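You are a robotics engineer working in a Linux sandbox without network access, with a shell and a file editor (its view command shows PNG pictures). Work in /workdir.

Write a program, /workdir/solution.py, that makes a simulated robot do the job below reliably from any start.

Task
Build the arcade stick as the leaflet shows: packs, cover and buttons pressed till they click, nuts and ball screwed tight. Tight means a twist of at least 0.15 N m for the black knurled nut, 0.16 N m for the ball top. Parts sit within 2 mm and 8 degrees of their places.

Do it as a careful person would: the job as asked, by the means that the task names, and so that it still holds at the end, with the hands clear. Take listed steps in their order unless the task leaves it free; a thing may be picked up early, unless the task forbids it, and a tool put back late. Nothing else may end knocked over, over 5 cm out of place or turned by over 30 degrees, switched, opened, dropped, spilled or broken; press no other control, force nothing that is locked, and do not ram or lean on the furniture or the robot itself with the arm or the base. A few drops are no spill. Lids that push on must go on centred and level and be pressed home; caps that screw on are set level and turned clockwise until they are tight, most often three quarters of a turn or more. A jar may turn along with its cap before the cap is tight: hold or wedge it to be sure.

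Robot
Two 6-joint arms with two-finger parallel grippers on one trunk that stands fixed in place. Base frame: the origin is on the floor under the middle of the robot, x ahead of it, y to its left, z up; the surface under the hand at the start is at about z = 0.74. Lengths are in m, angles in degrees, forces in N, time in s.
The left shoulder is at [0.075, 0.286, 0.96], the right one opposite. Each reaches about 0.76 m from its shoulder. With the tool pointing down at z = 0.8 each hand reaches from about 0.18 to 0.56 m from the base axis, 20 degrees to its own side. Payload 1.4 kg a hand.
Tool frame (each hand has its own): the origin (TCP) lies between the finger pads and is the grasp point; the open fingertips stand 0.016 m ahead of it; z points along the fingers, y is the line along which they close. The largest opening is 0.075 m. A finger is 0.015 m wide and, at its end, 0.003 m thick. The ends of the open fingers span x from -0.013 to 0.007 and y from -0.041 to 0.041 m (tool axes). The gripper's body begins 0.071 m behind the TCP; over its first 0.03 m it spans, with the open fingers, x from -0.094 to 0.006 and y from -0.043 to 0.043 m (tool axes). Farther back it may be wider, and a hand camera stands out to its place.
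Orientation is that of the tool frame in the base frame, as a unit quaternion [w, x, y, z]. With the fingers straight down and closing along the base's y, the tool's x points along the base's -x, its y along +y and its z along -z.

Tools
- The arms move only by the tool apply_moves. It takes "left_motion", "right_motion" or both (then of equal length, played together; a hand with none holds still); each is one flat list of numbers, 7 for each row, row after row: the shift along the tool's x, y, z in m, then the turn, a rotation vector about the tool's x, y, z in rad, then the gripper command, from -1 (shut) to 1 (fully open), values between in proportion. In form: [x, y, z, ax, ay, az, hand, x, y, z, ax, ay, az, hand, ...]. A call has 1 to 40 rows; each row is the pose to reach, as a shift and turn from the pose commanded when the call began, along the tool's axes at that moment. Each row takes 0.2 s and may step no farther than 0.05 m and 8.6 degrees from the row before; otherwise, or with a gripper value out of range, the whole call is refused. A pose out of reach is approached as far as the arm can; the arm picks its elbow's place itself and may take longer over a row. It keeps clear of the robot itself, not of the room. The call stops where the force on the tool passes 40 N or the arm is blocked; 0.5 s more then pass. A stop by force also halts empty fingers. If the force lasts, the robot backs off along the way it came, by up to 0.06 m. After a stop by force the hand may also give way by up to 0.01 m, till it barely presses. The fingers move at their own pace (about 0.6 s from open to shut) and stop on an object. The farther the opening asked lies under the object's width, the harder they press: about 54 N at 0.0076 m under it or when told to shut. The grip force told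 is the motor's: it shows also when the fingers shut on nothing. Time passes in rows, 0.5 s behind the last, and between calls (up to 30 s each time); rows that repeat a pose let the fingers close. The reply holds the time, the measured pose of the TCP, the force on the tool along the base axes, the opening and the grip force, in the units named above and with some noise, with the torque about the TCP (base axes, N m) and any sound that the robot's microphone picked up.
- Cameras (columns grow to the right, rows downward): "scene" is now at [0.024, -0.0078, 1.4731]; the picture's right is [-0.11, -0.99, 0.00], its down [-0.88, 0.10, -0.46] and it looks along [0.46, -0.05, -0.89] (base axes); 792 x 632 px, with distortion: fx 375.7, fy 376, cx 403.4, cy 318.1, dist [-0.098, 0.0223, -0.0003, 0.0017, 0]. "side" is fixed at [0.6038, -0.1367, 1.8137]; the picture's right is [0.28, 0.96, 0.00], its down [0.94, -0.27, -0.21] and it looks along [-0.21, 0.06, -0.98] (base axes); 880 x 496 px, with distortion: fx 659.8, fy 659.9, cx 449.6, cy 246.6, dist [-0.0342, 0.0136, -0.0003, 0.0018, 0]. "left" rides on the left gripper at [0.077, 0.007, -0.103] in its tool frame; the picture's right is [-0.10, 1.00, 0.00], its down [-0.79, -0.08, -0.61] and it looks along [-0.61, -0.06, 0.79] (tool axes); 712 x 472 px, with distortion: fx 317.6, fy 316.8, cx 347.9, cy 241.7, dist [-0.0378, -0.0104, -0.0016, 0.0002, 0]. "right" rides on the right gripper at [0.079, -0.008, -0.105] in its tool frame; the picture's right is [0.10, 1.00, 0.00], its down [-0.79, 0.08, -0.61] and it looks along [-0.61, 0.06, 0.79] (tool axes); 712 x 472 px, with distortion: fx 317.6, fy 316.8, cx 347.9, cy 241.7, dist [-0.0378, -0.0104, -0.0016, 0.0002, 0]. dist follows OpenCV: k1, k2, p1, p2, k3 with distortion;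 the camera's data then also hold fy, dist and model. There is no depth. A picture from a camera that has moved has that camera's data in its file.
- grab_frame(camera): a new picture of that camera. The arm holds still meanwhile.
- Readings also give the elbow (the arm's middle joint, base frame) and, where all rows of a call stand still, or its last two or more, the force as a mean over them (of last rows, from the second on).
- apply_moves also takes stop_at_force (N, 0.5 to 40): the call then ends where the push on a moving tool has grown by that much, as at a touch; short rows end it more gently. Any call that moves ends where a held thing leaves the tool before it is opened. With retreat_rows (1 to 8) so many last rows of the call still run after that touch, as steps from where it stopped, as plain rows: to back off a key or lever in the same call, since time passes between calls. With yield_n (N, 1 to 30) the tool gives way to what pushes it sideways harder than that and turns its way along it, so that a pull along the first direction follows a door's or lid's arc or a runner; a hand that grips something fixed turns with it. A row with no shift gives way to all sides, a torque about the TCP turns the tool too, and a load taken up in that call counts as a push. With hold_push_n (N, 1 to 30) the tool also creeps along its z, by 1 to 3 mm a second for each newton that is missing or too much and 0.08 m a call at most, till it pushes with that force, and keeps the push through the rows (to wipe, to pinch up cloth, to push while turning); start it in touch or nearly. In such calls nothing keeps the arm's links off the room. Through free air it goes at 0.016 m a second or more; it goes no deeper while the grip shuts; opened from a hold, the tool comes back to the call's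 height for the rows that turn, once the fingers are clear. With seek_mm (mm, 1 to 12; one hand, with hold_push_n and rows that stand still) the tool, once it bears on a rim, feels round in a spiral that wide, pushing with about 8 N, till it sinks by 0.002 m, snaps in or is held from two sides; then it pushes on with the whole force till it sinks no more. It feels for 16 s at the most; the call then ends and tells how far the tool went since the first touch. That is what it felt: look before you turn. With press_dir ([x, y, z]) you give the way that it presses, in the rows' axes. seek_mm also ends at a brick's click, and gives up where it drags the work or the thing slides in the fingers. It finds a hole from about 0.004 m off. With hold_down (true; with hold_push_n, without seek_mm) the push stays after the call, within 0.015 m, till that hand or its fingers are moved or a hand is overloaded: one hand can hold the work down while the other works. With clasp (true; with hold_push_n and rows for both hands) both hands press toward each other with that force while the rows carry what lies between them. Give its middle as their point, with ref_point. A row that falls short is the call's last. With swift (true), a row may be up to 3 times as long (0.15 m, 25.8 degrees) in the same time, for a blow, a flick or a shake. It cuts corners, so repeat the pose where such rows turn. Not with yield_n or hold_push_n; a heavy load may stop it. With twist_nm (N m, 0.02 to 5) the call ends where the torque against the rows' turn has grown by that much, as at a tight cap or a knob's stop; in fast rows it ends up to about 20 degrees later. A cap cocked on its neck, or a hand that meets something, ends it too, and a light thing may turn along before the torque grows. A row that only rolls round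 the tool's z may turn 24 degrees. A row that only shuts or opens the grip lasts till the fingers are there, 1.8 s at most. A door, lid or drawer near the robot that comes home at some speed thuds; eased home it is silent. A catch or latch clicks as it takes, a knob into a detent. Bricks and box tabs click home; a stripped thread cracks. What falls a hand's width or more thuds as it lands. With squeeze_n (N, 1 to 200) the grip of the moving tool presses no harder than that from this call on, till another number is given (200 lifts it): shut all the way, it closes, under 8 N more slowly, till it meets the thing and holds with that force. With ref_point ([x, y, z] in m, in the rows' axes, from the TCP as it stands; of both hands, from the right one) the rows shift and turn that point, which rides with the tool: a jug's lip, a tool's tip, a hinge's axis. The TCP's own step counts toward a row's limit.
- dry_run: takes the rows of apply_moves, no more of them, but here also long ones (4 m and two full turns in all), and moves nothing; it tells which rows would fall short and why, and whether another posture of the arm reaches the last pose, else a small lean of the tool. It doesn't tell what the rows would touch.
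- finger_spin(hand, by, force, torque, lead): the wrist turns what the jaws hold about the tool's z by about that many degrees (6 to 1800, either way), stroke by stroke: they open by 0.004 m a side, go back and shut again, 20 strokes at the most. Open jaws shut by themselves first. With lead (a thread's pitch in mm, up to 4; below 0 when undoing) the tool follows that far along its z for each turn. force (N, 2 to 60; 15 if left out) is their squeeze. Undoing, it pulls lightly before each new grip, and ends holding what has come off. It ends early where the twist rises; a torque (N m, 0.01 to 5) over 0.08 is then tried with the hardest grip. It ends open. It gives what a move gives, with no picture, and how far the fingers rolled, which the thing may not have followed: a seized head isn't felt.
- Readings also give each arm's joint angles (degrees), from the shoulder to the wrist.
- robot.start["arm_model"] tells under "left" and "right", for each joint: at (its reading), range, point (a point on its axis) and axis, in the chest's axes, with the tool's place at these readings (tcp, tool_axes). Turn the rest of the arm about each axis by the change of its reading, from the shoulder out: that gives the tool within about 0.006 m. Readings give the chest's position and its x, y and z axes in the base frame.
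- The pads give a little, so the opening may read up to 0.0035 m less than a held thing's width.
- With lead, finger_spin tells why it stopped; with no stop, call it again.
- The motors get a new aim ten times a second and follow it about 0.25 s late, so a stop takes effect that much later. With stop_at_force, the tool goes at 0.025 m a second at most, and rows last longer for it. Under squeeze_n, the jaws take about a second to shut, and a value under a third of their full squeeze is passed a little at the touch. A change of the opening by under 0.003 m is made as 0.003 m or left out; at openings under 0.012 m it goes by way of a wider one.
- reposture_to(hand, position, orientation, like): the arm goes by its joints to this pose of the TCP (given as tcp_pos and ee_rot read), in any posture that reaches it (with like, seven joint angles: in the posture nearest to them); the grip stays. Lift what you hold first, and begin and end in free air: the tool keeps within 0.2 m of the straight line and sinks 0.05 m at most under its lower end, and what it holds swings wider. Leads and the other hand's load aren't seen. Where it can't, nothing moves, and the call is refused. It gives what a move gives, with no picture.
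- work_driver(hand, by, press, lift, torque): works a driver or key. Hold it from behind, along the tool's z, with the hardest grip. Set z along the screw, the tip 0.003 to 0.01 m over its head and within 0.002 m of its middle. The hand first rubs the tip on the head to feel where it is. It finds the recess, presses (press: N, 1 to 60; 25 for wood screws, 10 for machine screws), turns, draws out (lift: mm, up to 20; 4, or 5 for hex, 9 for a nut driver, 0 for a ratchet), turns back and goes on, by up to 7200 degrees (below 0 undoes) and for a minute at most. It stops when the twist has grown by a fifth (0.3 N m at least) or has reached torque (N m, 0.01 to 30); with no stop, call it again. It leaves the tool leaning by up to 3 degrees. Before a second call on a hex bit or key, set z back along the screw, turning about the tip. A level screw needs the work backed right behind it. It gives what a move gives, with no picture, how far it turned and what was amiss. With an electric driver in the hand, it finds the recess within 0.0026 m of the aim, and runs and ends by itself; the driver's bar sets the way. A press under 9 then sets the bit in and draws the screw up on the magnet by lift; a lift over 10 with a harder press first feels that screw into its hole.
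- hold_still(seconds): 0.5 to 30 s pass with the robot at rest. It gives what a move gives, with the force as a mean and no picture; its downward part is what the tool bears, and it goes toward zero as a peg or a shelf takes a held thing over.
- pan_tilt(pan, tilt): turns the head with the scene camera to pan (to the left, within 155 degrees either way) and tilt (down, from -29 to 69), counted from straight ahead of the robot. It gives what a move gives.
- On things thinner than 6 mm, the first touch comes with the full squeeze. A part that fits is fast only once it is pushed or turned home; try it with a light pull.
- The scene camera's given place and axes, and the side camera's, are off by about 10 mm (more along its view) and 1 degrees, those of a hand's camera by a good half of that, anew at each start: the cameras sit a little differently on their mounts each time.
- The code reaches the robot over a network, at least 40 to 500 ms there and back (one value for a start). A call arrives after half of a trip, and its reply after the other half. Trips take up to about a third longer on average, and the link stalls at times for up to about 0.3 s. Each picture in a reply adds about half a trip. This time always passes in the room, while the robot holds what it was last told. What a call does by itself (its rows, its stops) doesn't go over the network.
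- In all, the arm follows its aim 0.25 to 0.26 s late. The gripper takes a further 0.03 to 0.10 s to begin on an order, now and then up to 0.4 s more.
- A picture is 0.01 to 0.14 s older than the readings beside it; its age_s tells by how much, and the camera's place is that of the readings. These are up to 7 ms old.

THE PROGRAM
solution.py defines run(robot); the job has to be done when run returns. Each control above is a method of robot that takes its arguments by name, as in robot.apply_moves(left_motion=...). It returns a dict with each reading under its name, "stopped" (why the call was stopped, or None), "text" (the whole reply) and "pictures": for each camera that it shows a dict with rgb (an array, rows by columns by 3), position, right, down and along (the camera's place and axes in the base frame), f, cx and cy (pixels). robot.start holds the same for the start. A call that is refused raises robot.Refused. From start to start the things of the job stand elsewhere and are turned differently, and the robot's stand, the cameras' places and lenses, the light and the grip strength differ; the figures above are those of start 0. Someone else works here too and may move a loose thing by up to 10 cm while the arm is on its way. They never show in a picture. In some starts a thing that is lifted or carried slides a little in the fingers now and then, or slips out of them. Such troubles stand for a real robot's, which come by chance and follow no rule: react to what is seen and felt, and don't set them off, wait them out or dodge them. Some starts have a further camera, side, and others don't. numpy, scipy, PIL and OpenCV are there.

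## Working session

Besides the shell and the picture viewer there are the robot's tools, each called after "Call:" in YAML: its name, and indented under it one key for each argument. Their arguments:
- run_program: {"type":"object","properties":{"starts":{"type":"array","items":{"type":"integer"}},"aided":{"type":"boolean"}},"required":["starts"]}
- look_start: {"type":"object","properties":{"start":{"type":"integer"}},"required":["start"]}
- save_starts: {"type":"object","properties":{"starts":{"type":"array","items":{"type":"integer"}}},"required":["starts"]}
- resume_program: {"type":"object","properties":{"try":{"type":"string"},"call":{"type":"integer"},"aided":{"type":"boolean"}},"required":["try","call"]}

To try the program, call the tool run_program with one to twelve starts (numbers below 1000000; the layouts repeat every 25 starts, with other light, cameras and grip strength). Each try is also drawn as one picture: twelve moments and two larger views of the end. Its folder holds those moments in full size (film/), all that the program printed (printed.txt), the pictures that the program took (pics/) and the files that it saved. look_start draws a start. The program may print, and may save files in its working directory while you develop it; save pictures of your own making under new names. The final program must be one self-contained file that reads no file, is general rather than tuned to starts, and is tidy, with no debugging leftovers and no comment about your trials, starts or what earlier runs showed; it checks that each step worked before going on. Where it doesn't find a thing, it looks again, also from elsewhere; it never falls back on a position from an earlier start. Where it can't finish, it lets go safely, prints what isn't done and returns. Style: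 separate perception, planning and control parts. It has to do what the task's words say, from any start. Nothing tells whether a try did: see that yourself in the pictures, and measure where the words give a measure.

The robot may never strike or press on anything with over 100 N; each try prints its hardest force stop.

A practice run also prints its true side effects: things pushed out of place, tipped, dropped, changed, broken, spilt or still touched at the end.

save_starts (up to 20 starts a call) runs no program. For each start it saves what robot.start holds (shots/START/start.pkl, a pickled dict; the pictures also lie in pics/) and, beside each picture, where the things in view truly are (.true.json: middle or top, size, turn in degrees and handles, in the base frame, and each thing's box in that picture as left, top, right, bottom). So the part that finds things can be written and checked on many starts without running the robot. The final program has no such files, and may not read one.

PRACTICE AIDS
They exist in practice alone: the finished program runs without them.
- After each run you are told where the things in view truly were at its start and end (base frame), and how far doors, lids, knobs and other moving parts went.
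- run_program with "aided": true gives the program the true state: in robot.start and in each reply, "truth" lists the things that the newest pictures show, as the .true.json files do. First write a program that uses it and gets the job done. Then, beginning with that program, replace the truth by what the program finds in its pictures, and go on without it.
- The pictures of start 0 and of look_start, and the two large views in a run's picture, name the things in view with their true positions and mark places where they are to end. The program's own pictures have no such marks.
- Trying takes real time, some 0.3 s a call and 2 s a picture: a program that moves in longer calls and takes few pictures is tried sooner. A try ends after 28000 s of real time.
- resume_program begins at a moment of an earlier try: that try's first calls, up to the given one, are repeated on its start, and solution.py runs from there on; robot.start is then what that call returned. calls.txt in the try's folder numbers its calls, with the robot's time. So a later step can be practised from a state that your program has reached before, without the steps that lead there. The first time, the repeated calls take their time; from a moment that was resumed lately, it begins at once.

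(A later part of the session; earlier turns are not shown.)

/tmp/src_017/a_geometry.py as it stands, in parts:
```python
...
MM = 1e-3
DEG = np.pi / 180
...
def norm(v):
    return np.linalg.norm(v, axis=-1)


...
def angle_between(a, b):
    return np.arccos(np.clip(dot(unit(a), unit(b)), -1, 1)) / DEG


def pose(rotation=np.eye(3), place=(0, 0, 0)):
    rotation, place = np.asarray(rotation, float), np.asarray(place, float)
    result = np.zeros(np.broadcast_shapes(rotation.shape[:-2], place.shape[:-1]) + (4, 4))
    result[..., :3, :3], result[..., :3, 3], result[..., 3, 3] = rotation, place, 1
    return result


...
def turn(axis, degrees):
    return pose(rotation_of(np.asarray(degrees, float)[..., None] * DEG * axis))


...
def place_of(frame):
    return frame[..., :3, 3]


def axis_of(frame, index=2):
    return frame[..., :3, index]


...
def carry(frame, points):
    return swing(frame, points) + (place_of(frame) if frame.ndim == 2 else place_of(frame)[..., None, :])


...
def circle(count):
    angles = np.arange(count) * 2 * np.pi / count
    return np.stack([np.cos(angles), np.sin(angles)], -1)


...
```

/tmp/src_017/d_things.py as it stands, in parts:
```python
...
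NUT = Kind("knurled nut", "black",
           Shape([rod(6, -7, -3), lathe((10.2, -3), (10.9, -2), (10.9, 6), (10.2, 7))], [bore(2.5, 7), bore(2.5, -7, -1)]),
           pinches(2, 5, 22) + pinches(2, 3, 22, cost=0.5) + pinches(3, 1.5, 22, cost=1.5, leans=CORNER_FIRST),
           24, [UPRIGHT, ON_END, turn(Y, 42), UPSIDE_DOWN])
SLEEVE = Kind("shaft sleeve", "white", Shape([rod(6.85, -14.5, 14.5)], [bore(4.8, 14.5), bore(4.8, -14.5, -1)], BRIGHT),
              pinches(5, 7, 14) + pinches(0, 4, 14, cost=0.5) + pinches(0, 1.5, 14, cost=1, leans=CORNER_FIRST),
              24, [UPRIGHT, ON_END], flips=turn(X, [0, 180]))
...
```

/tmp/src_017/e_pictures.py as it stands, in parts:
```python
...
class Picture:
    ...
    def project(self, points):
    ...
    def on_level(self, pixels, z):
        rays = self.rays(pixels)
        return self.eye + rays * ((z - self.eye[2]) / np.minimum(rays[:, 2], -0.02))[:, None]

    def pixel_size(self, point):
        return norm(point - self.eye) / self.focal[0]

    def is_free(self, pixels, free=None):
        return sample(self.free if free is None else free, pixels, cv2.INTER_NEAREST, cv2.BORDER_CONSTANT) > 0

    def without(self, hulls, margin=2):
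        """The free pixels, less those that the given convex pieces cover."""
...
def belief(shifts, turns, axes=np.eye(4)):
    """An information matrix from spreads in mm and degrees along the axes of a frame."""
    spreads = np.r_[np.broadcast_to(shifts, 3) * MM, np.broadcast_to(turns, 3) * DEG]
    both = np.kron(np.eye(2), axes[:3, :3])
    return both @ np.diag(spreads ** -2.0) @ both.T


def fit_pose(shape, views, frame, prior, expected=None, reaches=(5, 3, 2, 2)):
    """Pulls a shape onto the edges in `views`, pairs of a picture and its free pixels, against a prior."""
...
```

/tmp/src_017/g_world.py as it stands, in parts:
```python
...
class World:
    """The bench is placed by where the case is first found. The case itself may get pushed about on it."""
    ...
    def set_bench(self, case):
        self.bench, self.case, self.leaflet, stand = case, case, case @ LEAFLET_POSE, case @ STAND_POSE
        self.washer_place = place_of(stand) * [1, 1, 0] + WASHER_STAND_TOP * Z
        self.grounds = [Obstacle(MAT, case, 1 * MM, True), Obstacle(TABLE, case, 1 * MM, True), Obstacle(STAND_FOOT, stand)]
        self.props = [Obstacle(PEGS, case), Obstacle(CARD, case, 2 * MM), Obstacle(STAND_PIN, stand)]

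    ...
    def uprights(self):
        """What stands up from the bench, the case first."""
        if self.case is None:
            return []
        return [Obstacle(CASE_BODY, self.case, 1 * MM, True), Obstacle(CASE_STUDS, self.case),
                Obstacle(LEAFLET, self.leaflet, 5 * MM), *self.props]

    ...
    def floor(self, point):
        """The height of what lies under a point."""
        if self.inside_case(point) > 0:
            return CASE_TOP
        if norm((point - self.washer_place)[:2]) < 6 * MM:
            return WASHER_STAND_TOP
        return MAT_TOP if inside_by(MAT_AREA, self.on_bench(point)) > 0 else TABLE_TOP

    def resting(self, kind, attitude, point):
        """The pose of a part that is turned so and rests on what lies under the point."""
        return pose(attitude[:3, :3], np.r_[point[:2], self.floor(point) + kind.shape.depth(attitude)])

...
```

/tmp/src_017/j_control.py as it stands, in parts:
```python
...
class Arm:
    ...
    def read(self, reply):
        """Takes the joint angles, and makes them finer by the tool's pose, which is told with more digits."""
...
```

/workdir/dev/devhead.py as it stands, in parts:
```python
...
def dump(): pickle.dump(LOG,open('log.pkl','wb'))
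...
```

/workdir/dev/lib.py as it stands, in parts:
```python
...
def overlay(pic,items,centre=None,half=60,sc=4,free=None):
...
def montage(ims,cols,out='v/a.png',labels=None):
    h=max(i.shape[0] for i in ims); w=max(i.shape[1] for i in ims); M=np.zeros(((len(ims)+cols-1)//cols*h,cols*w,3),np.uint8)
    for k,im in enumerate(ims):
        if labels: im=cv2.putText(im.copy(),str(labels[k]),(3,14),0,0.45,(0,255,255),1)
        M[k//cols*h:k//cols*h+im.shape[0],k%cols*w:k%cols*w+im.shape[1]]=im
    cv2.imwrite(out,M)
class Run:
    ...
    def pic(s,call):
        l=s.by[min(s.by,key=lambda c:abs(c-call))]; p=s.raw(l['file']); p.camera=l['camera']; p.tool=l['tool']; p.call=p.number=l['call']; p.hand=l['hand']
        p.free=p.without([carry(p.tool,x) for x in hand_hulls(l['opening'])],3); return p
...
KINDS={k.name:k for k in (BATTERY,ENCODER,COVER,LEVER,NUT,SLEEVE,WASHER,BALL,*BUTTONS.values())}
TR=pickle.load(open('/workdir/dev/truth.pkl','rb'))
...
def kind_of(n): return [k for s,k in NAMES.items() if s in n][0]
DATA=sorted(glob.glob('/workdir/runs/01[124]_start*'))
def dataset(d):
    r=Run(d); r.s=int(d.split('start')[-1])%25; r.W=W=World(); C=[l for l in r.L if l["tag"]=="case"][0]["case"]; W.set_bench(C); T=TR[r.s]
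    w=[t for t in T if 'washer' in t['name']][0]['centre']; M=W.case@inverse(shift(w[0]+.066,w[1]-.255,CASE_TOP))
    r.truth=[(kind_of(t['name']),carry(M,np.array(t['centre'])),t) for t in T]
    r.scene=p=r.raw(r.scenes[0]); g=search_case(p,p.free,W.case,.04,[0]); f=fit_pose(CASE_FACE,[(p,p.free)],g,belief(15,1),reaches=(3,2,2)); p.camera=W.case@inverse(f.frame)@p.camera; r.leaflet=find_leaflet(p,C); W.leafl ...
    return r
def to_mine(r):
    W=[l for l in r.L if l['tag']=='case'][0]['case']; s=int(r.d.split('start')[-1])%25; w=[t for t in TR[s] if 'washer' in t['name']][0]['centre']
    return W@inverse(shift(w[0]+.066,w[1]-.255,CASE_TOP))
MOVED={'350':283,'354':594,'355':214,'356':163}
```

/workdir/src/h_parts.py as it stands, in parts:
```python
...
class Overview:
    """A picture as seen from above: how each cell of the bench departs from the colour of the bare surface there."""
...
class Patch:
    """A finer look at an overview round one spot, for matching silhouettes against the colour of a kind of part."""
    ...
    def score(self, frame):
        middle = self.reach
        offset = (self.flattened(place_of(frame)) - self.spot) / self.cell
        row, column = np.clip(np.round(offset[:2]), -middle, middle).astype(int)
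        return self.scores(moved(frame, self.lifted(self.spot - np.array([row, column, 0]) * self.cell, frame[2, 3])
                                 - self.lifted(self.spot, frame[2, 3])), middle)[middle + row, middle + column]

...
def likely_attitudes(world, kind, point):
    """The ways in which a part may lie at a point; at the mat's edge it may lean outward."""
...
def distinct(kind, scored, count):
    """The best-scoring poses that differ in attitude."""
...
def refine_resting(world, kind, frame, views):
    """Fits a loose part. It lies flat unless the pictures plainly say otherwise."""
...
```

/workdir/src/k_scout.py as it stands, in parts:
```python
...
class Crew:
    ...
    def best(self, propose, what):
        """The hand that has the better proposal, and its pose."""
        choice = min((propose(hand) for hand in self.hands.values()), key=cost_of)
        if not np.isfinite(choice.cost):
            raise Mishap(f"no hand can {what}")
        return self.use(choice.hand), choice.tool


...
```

View /workdir/v/a.png

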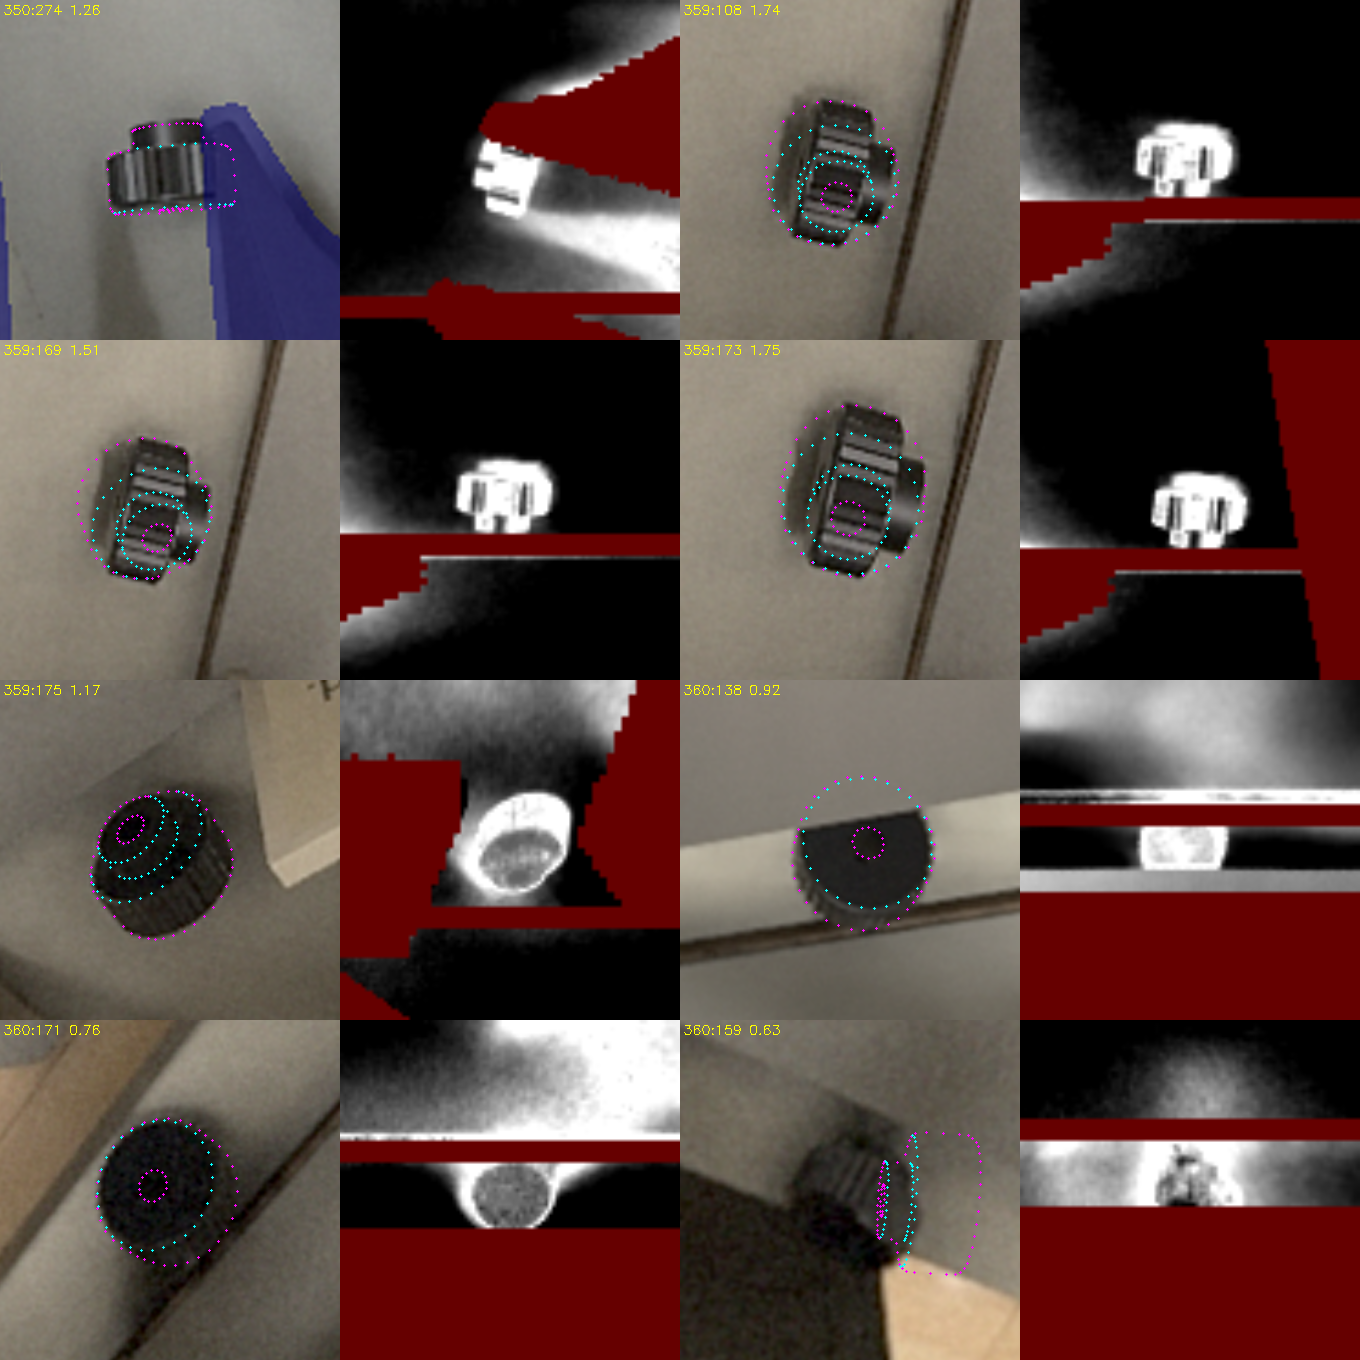

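```bash
cd /workdir; cat > dev/t_hyp2.py <<'EOF'
# usage: RUN kindregex start:call,call,...   hypotheses from the true centre
exec(open('/workdir/dev/lib.py').read()); import re
ims=[];labs=[]
for a in sys.argv[3:]:
    s,cs=a.split(':'); cs=list(map(int,cs.split(','))); r=Run(sys.argv[1]+'_start'+s); M=to_mine(r); W=World(); W.set_bench([l for l in r.L if l['tag']=='case'][0]['case'])
    l=[l for l in r.L if l['tag']=='fit' and l['number']==cs[0] and re.search(sys.argv[2],l['was'])][0]; k=KINDS[l['was']]; P=[r.pic(c) for c in cs]; views=[(p,p.free) for p in P]
    t=min((t for c in cs for t in r.truths[c] if re.search(sys.argv[2],t['name'])),key=lambda t:norm(np.array(t['centre'])-place_of(l['before']))); c=carry(M,np.array(t['centre']))
    PA=[Patch(Overview(W,p),k,p.free,p.on_level(p.project(c),W.floor(c))[0],.02) for p in P]; H=[]
    for att in likely_attitudes(W,k,c):
        f=refine_resting(W,k,W.resting(k,att,c),views); H.append((f.evidence+np.mean([q.score(f.frame) for q in PA]),f.frame))
    print(a,'true tilt',t['tilt'])
    for i,f in enumerate(distinct(k,H,5)):
        ev=[fit_pose(k.shape,[v],f,belief(.3,.3),reaches=(2,)).evidence for v in views]
        print('  tilt %3.0f dir %4.0f'%(angle_between(axis_of(f),Z),np.arctan2(f[1,2],f[0,2])/DEG),(place_of(f)-c)/MM,'ev %.2f'%fit_pose(k.shape,views,f,belief(.3,.3),reaches=(2,)).evidence,np.array(ev),'sil',np.array([q.score(f) for q in PA]))
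        if i<2:
            for p in P: half=int(.022/p.pixel_size(c)); ims.append(overlay(p,[(k.shape,f)],c,half,110/half)); labs.append('%s %d h%d'%(s,p.call,i))
montage(ims,6,labels=labs)
EOF
python3 dev/t_hyp2.py 014 nut 359:173,175,177 359:106,108,169 360:138,171,159 360:174,177,185;  awk '$1>=100 && $1<=180' runs/014_start359/say.txt | cut -c1-170 | head -40
```

```text
359:173,175,177 true tilt 90
  tilt  98 dir    3 [-1.15 -0.42 -1.11] ev 0.53 [0.6  0.57 0.48] sil [0.44 0.37 0.1 ]
  tilt  50 dir  127 [ 0.67 -1.14 -1.84] ev 0.52 [0.42 0.51 0.66] sil [0.53 0.4  0.11]
  tilt  33 dir -161 [ 0.49  0.32 -2.16] ev 0.50 [0.32 0.5  0.68] sil [0.52 0.4  0.11]
  tilt  13 dir   43 [ 0.69 -0.82 -3.93] ev 0.43 [0.6  0.51 0.37] sil [ 0.71  0.37 -0.07]
  tilt  90 dir  179 [ 0.85  0.08 -0.3 ] ev 0.50 [0.51 0.31 0.78] sil [0.31 0.34 0.16]
359:106,108,169 true tilt 90
  tilt  32 dir   13 [-0.96 -0.22 -0.63] ev 0.56 [0.7  0.44 0.49] sil [0.69 0.57 0.62]
  tilt  90 dir  -10 [-0.33  0.47 -0.36] ev 0.57 [0.52 0.66 0.69] sil [0.63 0.47 0.53]
  tilt 180 dir  -99 [-0.16 -0.46 -3.96] ev 0.62 [0.22 0.77 0.87] sil [0.44 0.46 0.5 ]
  tilt  42 dir   85 [ 1.02 -1.43 -1.71] ev 0.50 [0.5  0.48 0.52] sil [0.67 0.56 0.56]
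  tilt  42 dir  -31 [-0.72  0.94 -1.41] ev 0.48 [0.42 0.48 0.61] sil [0.56 0.65 0.68]
360:138,171,159 true tilt 43
  tilt  42 dir  153 [-0.25 -0.73  0.34] ev 0.49 [0.11 0.69 0.61] sil [ 0.21 -0.08 -0.35]
  tilt  90 dir  172 [ 0.78 -0.35  1.84] ev 0.40 [0.23 0.32 0.67] sil [ 0.23 -0.04 -0.37]
  tilt  42 dir  122 [-0.63 -1.19  0.16] ev 0.40 [0.08 0.62 0.52] sil [ 0.19  0.   -0.38]
  tilt  14 dir   18 [-1.89 -0.14  0.45] ev 0.39 [0.1  0.48 0.6 ] sil [ 0.19 -0.06 -0.42]
  tilt  32 dir -144 [-0.45  0.36 -0.45] ev 0.33 [0.03 0.59 0.39] sil [ 0.18 -0.02 -0.34]
360:174,177,185 true tilt 43
  tilt  42 dir  157 [1.26 0.56 1.85] ev 0.59 [0.85 0.63 0.44] sil [ 0.01  0.21 -0.13]
  tilt 172 dir -167 [-1.15  0.59 -3.53] ev 0.42 [0.65 0.37 0.28] sil [0.2  0.11 0.01]
  tilt  99 dir  153 [2.09 0.02 4.09] ev 0.49 [0.63 0.44 0.43] sil [-0.1   0.25 -0.16]
  tilt  33 dir   31 [-0.41  0.38  0.06] ev 0.36 [0.45 0.35 0.29] sil [ 0.03  0.27 -0.09]
  tilt  42 dir  -23 [-0.52  0.36  0.35] ev 0.36 [0.27 0.4  0.42] sil [ 0.07  0.26 -0.07]
100 171s lowered to -3.0 [ 0.17 -2.09  0.62 -0.39 -0.06 -0.04] [1.2, -0.5, 3.9]
104 175s seated lever unit evidence 0.82 support 0.48 261 [ 0.56 -0.17  0.83 -0.31 -0.21  0.08]
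104 175s SEATED lever unit
104 175s   truth [([0.374, 0.102, 0.806], -90.0, 0)]
104 175s   done lever unit fast False
104 175s ===== 4 knurled nut cpu 15
106 178s identify knurled nut -> knurled nut views 1 score 1.64 tilt 92 slant 29 [ 0.47 -0.39 -1.48] [541.59 269.24 750.13]
108 182s identify knurled nut -> knurled nut views 2 score 1.74 tilt 175 slant 25 [ 2.27  3.34 -2.92] [543.86 272.58 747.21]
108 182s MISHAP no hand can take the knurled nut
110 185s ===== 4 knurled nut cpu 16
112 189s identify knurled nut -> knurled nut views 1 score 1.94 tilt 3 slant 23 [ 0.88 -1.64 -0.37] [238.12 -92.71 754.63]
112 189s identify red button -> red button views 1 score 1.79 tilt 0 slant 27 [-1.24  0.01  0.06] [ 238.03 -172.47  762.56]
112 189s identify white button -> white button views 1 score 1.84 tilt 0 slant 44 [-2.55 -1.08 -0.01] [241.35   5.81 762.49]
114 192s identify knurled nut -> knurled nut views 2 score 1.21 tilt 0 slant 34 [0.1  0.14 0.02] [238.22 -92.57 754.66]
114 192s take knurled nut left cost 0.0 lean 0 width 0.022 skew 0
116 194s identify knurled nut -> knurled nut views 3 score 1.24 tilt 0 slant 27 [ 0.01  0.09 -0.12] [238.23 -92.48 754.54]
116 194s identify shaft sleeve -> shaft sleeve views 1 score 1.24 tilt 0 slant 19 [-3.69  0.22 -0.02] [268.72 -45.78 762.48]
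117 200s at grasp [ 1.57 -0.03  0.6  -0.07 -0.11  0.23]
118 201s gripped 0.0207 57.9 0.022
120 202s held knurled nut evidence 0.63 (0.63) support 0.51 45 [-0.93 -0.02  0.23 -0.05  1.45  0.01]
120 202s hover cost 0.1 lean 9
122 205s held knurled nut evidence 0.83 (0.83) support 0.61 48 [-2.31 -0.21  3.24 -0.02 -8.11  0.  ]
122 205s hover cost 0.0 lean 1
124 209s held knurled nut evidence 0.98 (0.98) support 0.63 46 [ 0.09  0.03 -0.15 -0.05  1.79  0.  ]
125 214s lowered to 2.0 [ 0.97  0.6   1.47  0.06  0.   -0.08] [0.8, 0.7, 0.5]
128 225s pull 0.28133633125326796 [0.3, 0.4, -9.7]
131 228s screw left sweep 220.0 lean 0
135 241s stroke lag [ 0.13 -0.93  0.42 -0.43  0.05 -0.42] work 0.45 [0.1, 0.18, 0.05] [5.4, -1.9, -1.0] 0.0207 [ 0.17 -1.    0.28]
136 249s stroke lag [ 0.08 -1.41  0.7  -0.57  0.29 -0.88] work 0.74 [-0.06, -0.16, 0.02] [-0.6, 0.7, 0.7] 0.0203 [-0.2  -1.44 -1.69]
137 256s stroke lag [ 0.09 -1.2   0.29 -0.15  0.21 -0.54] work 0.47 [0.11, 0.25, 0.06] [3.5, -2.1, 0.1] 0.0207 [-0.47 -1.92 -2.04]
138 264s stroke lag [-0.02 -1.2   0.51 -0.49  0.36 -0.7 ] work 0.59 [-0.14, -0.03, 0.04] [0.9, -0.9, 0.4] 0.0207 [-0.73 -2.11 -1.03]
139 272s stroke lag [ 0.17 -1.08  0.19 -0.14  0.2  -0.17] work 0.34 [0.19, 0.18, 0.06] [1.8, -1.9, 0.7] 0.0203 [-0.1  -1.27 -1.55]
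140 279s stroke lag [ 0.   -1.3   0.53 -0.37  0.42 -0.79] work 0.63 [-0.25, -0.01, 0.0] [1.4, -1.5, 1.2] 0.0207 [-0.63 -2.4  -1.73]
141 287s stroke lag [ 0.06 -1.34  0.71 -0.58  0.36 -0.72] work 0.70 [-0.13, -0.02, 0.03] [1.0, 0.0, -0.4] 0.0207 [-0.13 -1.9  -1.23]
142 294s stroke lag [ 0.17 -1.02  0.12 -0.04  0.29 -0.5 ] work 0.36 [-0.13, -0.03, 0.06] [0.5, -0.6, 0.3] 0.0203 [-0.21 -1.27 -1.46]
143 294s   truth [([0.415, 0.102, 0.808], 35.0, 0)]
144 302s stroke lag [ 0.16 -1.38  0.82 -0.61  0.58 -1.45] work 0.88 [0.01, -0.06, 0.21] [1.3, -1.5, -2.4] 0.0203 [-0.14 -1.68 -1.17]
145 302s   truth [([0.415, 0.102, 0.808], -177.0, 0)]
146 310s    >> apply_moves stopped in row 32 (left hand): the held thing left the tool; the commanded pose is now the measured one 
146 310s MISHAP the left arm was stopped: stopped in row 32 (left hand): the held thing left the tool; the commanded pose is now the measured one
```

View /workdir/v/a.png

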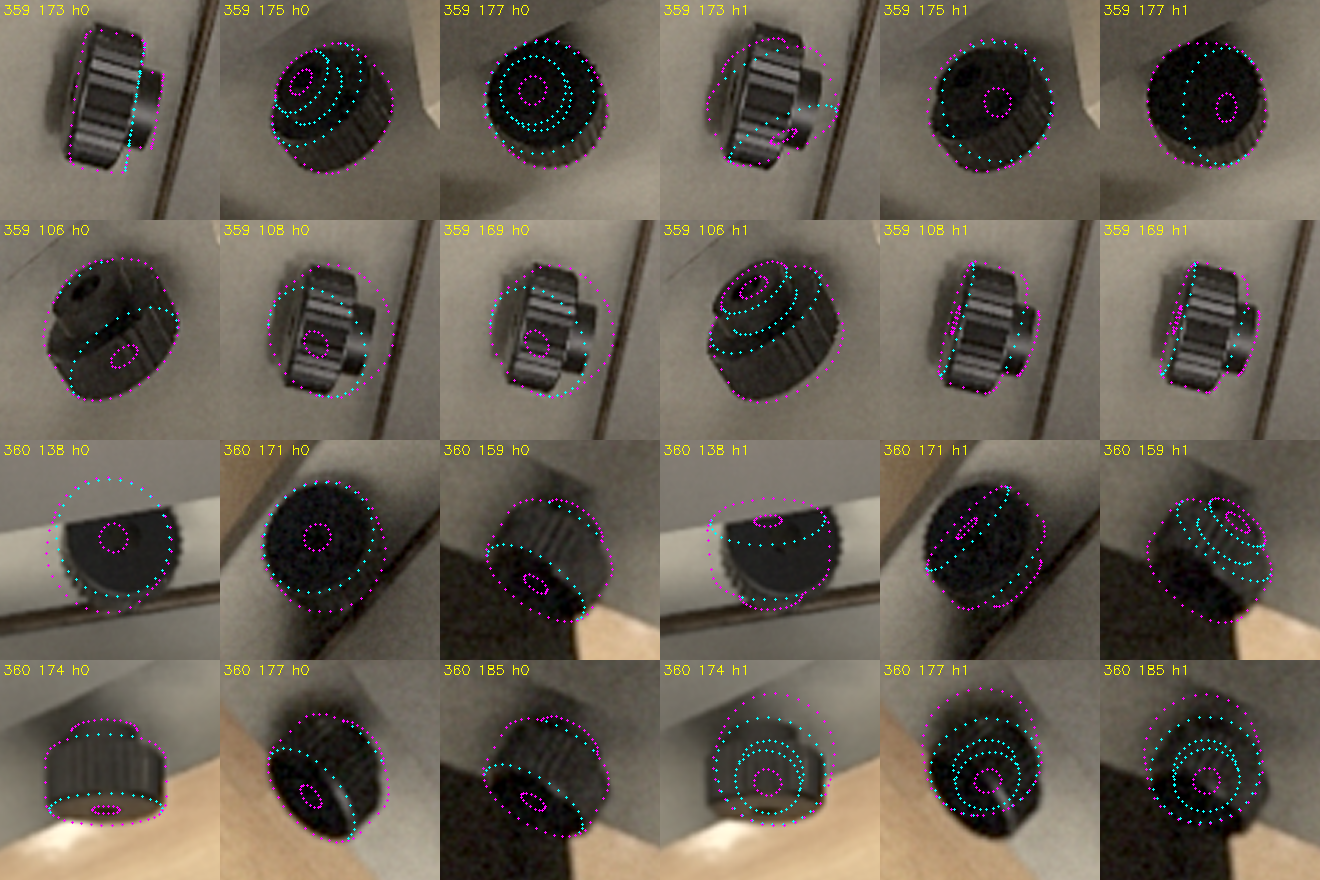

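```bash
cd /workdir; python3 - <<'EOF'
exec(open('/workdir/dev/lib.py').read())
for s in range(25):
    print(s,' '.join('%s t%d (%.0f,%.0f);'%(kind_of(t['name']).name.replace(' button',''),t['tilt'],t['centre'][0]*1e3,t['centre'][1]*1e3) for t in TR[s] if t['tilt']>3 or kind_of(t['name']) is NUT and t['centre'][2]<.752))
for d in DATA:
    r=dataset(d); T=[(l['number'],l['kind']) for l in r.L if l['tag']=='target' and l['kind'] in('nut','sleeve')]
    if T: print(d[-3:],r.s,T)
EOF
```

```text
0 battery pack t20 (450,285); ball top t155 (313,333);
1 
2 battery pack t21 (557,488); knurled nut t14 (316,-162); ball top t33 (471,565); red t21 (436,-274); green t23 (637,-193);
3 battery pack t15 (493,288); yellow t85 (662,-407);
4 yellow t85 (659,-436);
5 knurled nut t15 (245,438); ball top t78 (283,510); red t85 (279,-343);
6 shaft sleeve t90 (538,388); white t85 (511,-398); red t85 (430,-395);
7 ball top t33 (554,425); white t85 (465,-435);
8 
9 knurled nut t90 (539,264); ball top t180 (378,441); yellow t20 (540,-269);
10 battery pack t12 (392,342); knurled nut t43 (212,37); red t85 (557,-301);
11 battery pack t14 (468,440); encoder t25 (382,440); knurled nut t47 (267,116);
12 shaft sleeve t90 (453,345); knurled nut t50 (317,-119); knurled nut t51 (317,95); blue t85 (407,-442);
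13 encoder t19 (219,367); orange t85 (559,-334); yellow t45 (309,-379);
14 yellow t20 (544,-474); blue t21 (689,-418);
15 encoder t17 (558,386); knurled nut t15 (266,46); ball top t155 (451,444); blue t22 (262,-87);
16 battery pack t16 (477,340); bay cover t7 (352,331); green t21 (511,-424); blue t21 (333,-424);
17 blue t85 (608,-453);
18 shaft sleeve t90 (270,502); encoder t17 (442,489);
19 knurled nut t27 (315,185); knurled nut t43 (313,257); red t85 (372,-436);
20 white t85 (666,-285);
21 shaft sleeve t90 (640,210); battery pack t16 (594,336); red t85 (659,-296);
22 
23 shaft sleeve t90 (454,499); knurled nut t46 (217,202);
24 knurled nut t90 (263,171); white t85 (559,-351); blue t21 (426,-324);
325 0 [(47, 'sleeve'), (49, 'nut'), (51, 'nut')]
327 2 [(22, 'sleeve'), (49, 'nut'), (51, 'nut'), (61, 'nut'), (63, 'nut')]
328 3 [(26, 'nut'), (45, 'nut'), (51, 'nut'), (53, 'nut')]
329 4 [(22, 'sleeve'), (49, 'nut'), (51, 'nut')]
330 5 [(24, 'nut'), (26, 'nut'), (28, 'nut'), (51, 'nut'), (53, 'nut')]
331 6 [(22, 'sleeve'), (24, 'sleeve'), (55, 'nut'), (57, 'nut')]
332 7 [(24, 'nut'), (43, 'nut'), (49, 'nut'), (51, 'nut')]
333 8 [(43, 'sleeve'), (45, 'nut'), (47, 'nut')]
334 9 [(24, 'nut'), (26, 'nut'), (45, 'nut'), (51, 'nut'), (53, 'nut')]
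335 10 [(22, 'sleeve'), (32, 'nut')]
336 11 [(30, 'nut'), (32, 'nut'), (34, 'nut'), (53, 'nut'), (55, 'nut')]
337 12 [(22, 'sleeve'), (24, 'sleeve'), (30, 'nut'), (32, 'nut'), (51, 'nut'), (53, 'nut'), (59, 'nut'), (61, 'nut')]
338 13 [(45, 'nut'), (47, 'nut'), (57, 'nut'), (59, 'nut')]
339 14 [(22, 'sleeve'), (53, 'nut'), (55, 'nut')]
340 15 [(28, 'nut'), (30, 'nut'), (49, 'nut'), (55, 'nut'), (57, 'nut')]
341 16 [(22, 'sleeve'), (59, 'nut'), (61, 'nut')]
342 17 [(41, 'nut'), (43, 'nut'), (49, 'nut'), (51, 'nut')]
343 18 [(22, 'sleeve'), (24, 'sleeve'), (49, 'nut'), (51, 'nut')]
344 19 [(24, 'nut'), (26, 'nut'), (28, 'nut'), (30, 'nut'), (53, 'nut'), (55, 'nut')]
345 20 [(22, 'sleeve'), (49, 'nut'), (51, 'nut')]
346 21 [(20, 'sleeve'), (22, 'sleeve'), (30, 'nut'), (49, 'nut'), (55, 'nut'), (57, 'nut')]
347 22 [(22, 'sleeve'), (45, 'nut'), (47, 'nut')]
348 23 [(20, 'sleeve'), (22, 'sleeve')]
349 24 [(22, 'sleeve'), (28, 'nut'), (30, 'nut'), (57, 'nut'), (59, 'nut')]
```

```bash
cd /workdir; cat > dev/mk_nuts.py <<'EOF'
exec(open('/workdir/dev/lib.py').read())
G=[]; ims=[]; labs=[]
for d in DATA:
    r=dataset(d); W=r.W; P={}
    for k,c,t in r.truth:
        if k not in(NUT,SLEEVE) or k is SLEEVE and t['tilt']<4: continue
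        views=[]
        for l in r.looks:
            if '014' in d:
                if l['call']>MOVED.get(d[-3:],1e9): break
                if not any(x['name']==t['name'] and norm(np.subtract(x['centre'],t['centre']))<.0015 and abs(x['tilt']-t['tilt'])<3 for x in r.truths.get(l['call'],[])): continue
            e=place_of(l['camera'])
            if norm(e-c)>.235 or angle_between(e-c,Z)>55 or any(norm(e-place_of(v[0].camera))<.03 for v in views): continue
            p=P.setdefault(l['call'],None) or r.pic(l['call']); P[l['call']]=p
            ring=p.project(c+.017*np.c_[circle(8),np.zeros(8)]); up=[carry(o.frame,q.corners) for o in W.uprights() for q in o.shape.pieces]
            if p.is_free(ring,p.without(up,0)).mean()>.8: views.append((p,p.free))
        if not views: continue
        views=views[:6 if t['tilt']>3 else 2]; best=None
        for yaw in range(0,360,10) if t['tilt']>3 else [0]:
            f=pose(place=c)@turn(Z,yaw)@turn(Y,t['tilt']); s=np.mean([fit_pose(k.shape,[v],f,belief(1,1),reaches=(4,2,2)).evidence for v in views])
            if best is None or s>best[0]: best=s,f
        G.append(dict(d=d,s=r.s,kind=k.name,calls=[v[0].call for v in views],frame=best[1],tilt=t['tilt']))
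        if t['tilt']>3 and k is NUT:
            for p,_ in views[:4]: half=int(.02/p.pixel_size(c)); ims.append(overlay(p,[(k.shape,best[1])],c,half,80/half)); labs.append('%s %d t%d'%(d[-3:],p.call,t['tilt']))
pickle.dump(G,open('dev/nuts.pkl','wb')); montage(ims,9,labels=labs)
print(len(G),sum(len(g['calls']) for g in G),[(g['s'],g['kind'][:1],g['tilt'],len(g['calls'])) for g in G if g['tilt']>3])
EOF
time python3 dev/mk_nuts.py
```

```text
63 132 [(2, 'k', 14, 2), (5, 'k', 15, 3), (6, 's', 90, 2), (9, 'k', 90, 2), (10, 'k', 43, 1), (11, 'k', 47, 3), (12, 's', 90, 2), (12, 'k', 50, 2), (12, 'k', 51, 1), (15, 'k', 15, 3), (18, 's', 90, 3), (19, 'k', 27, 4), (19, 'k', 43, 4), (21, 's', 90, 2), (23, 's', 90, 2), (24, 'k', 90, 3), (2, 'k', 14, 4), (5, 'k', 15, 6), (9, 'k', 90, 5), (10, 'k', 43, 6), (11, 'k', 47, 5)]
real	0m30.628s
user	0m26.288s
sys	0m0.607s
```

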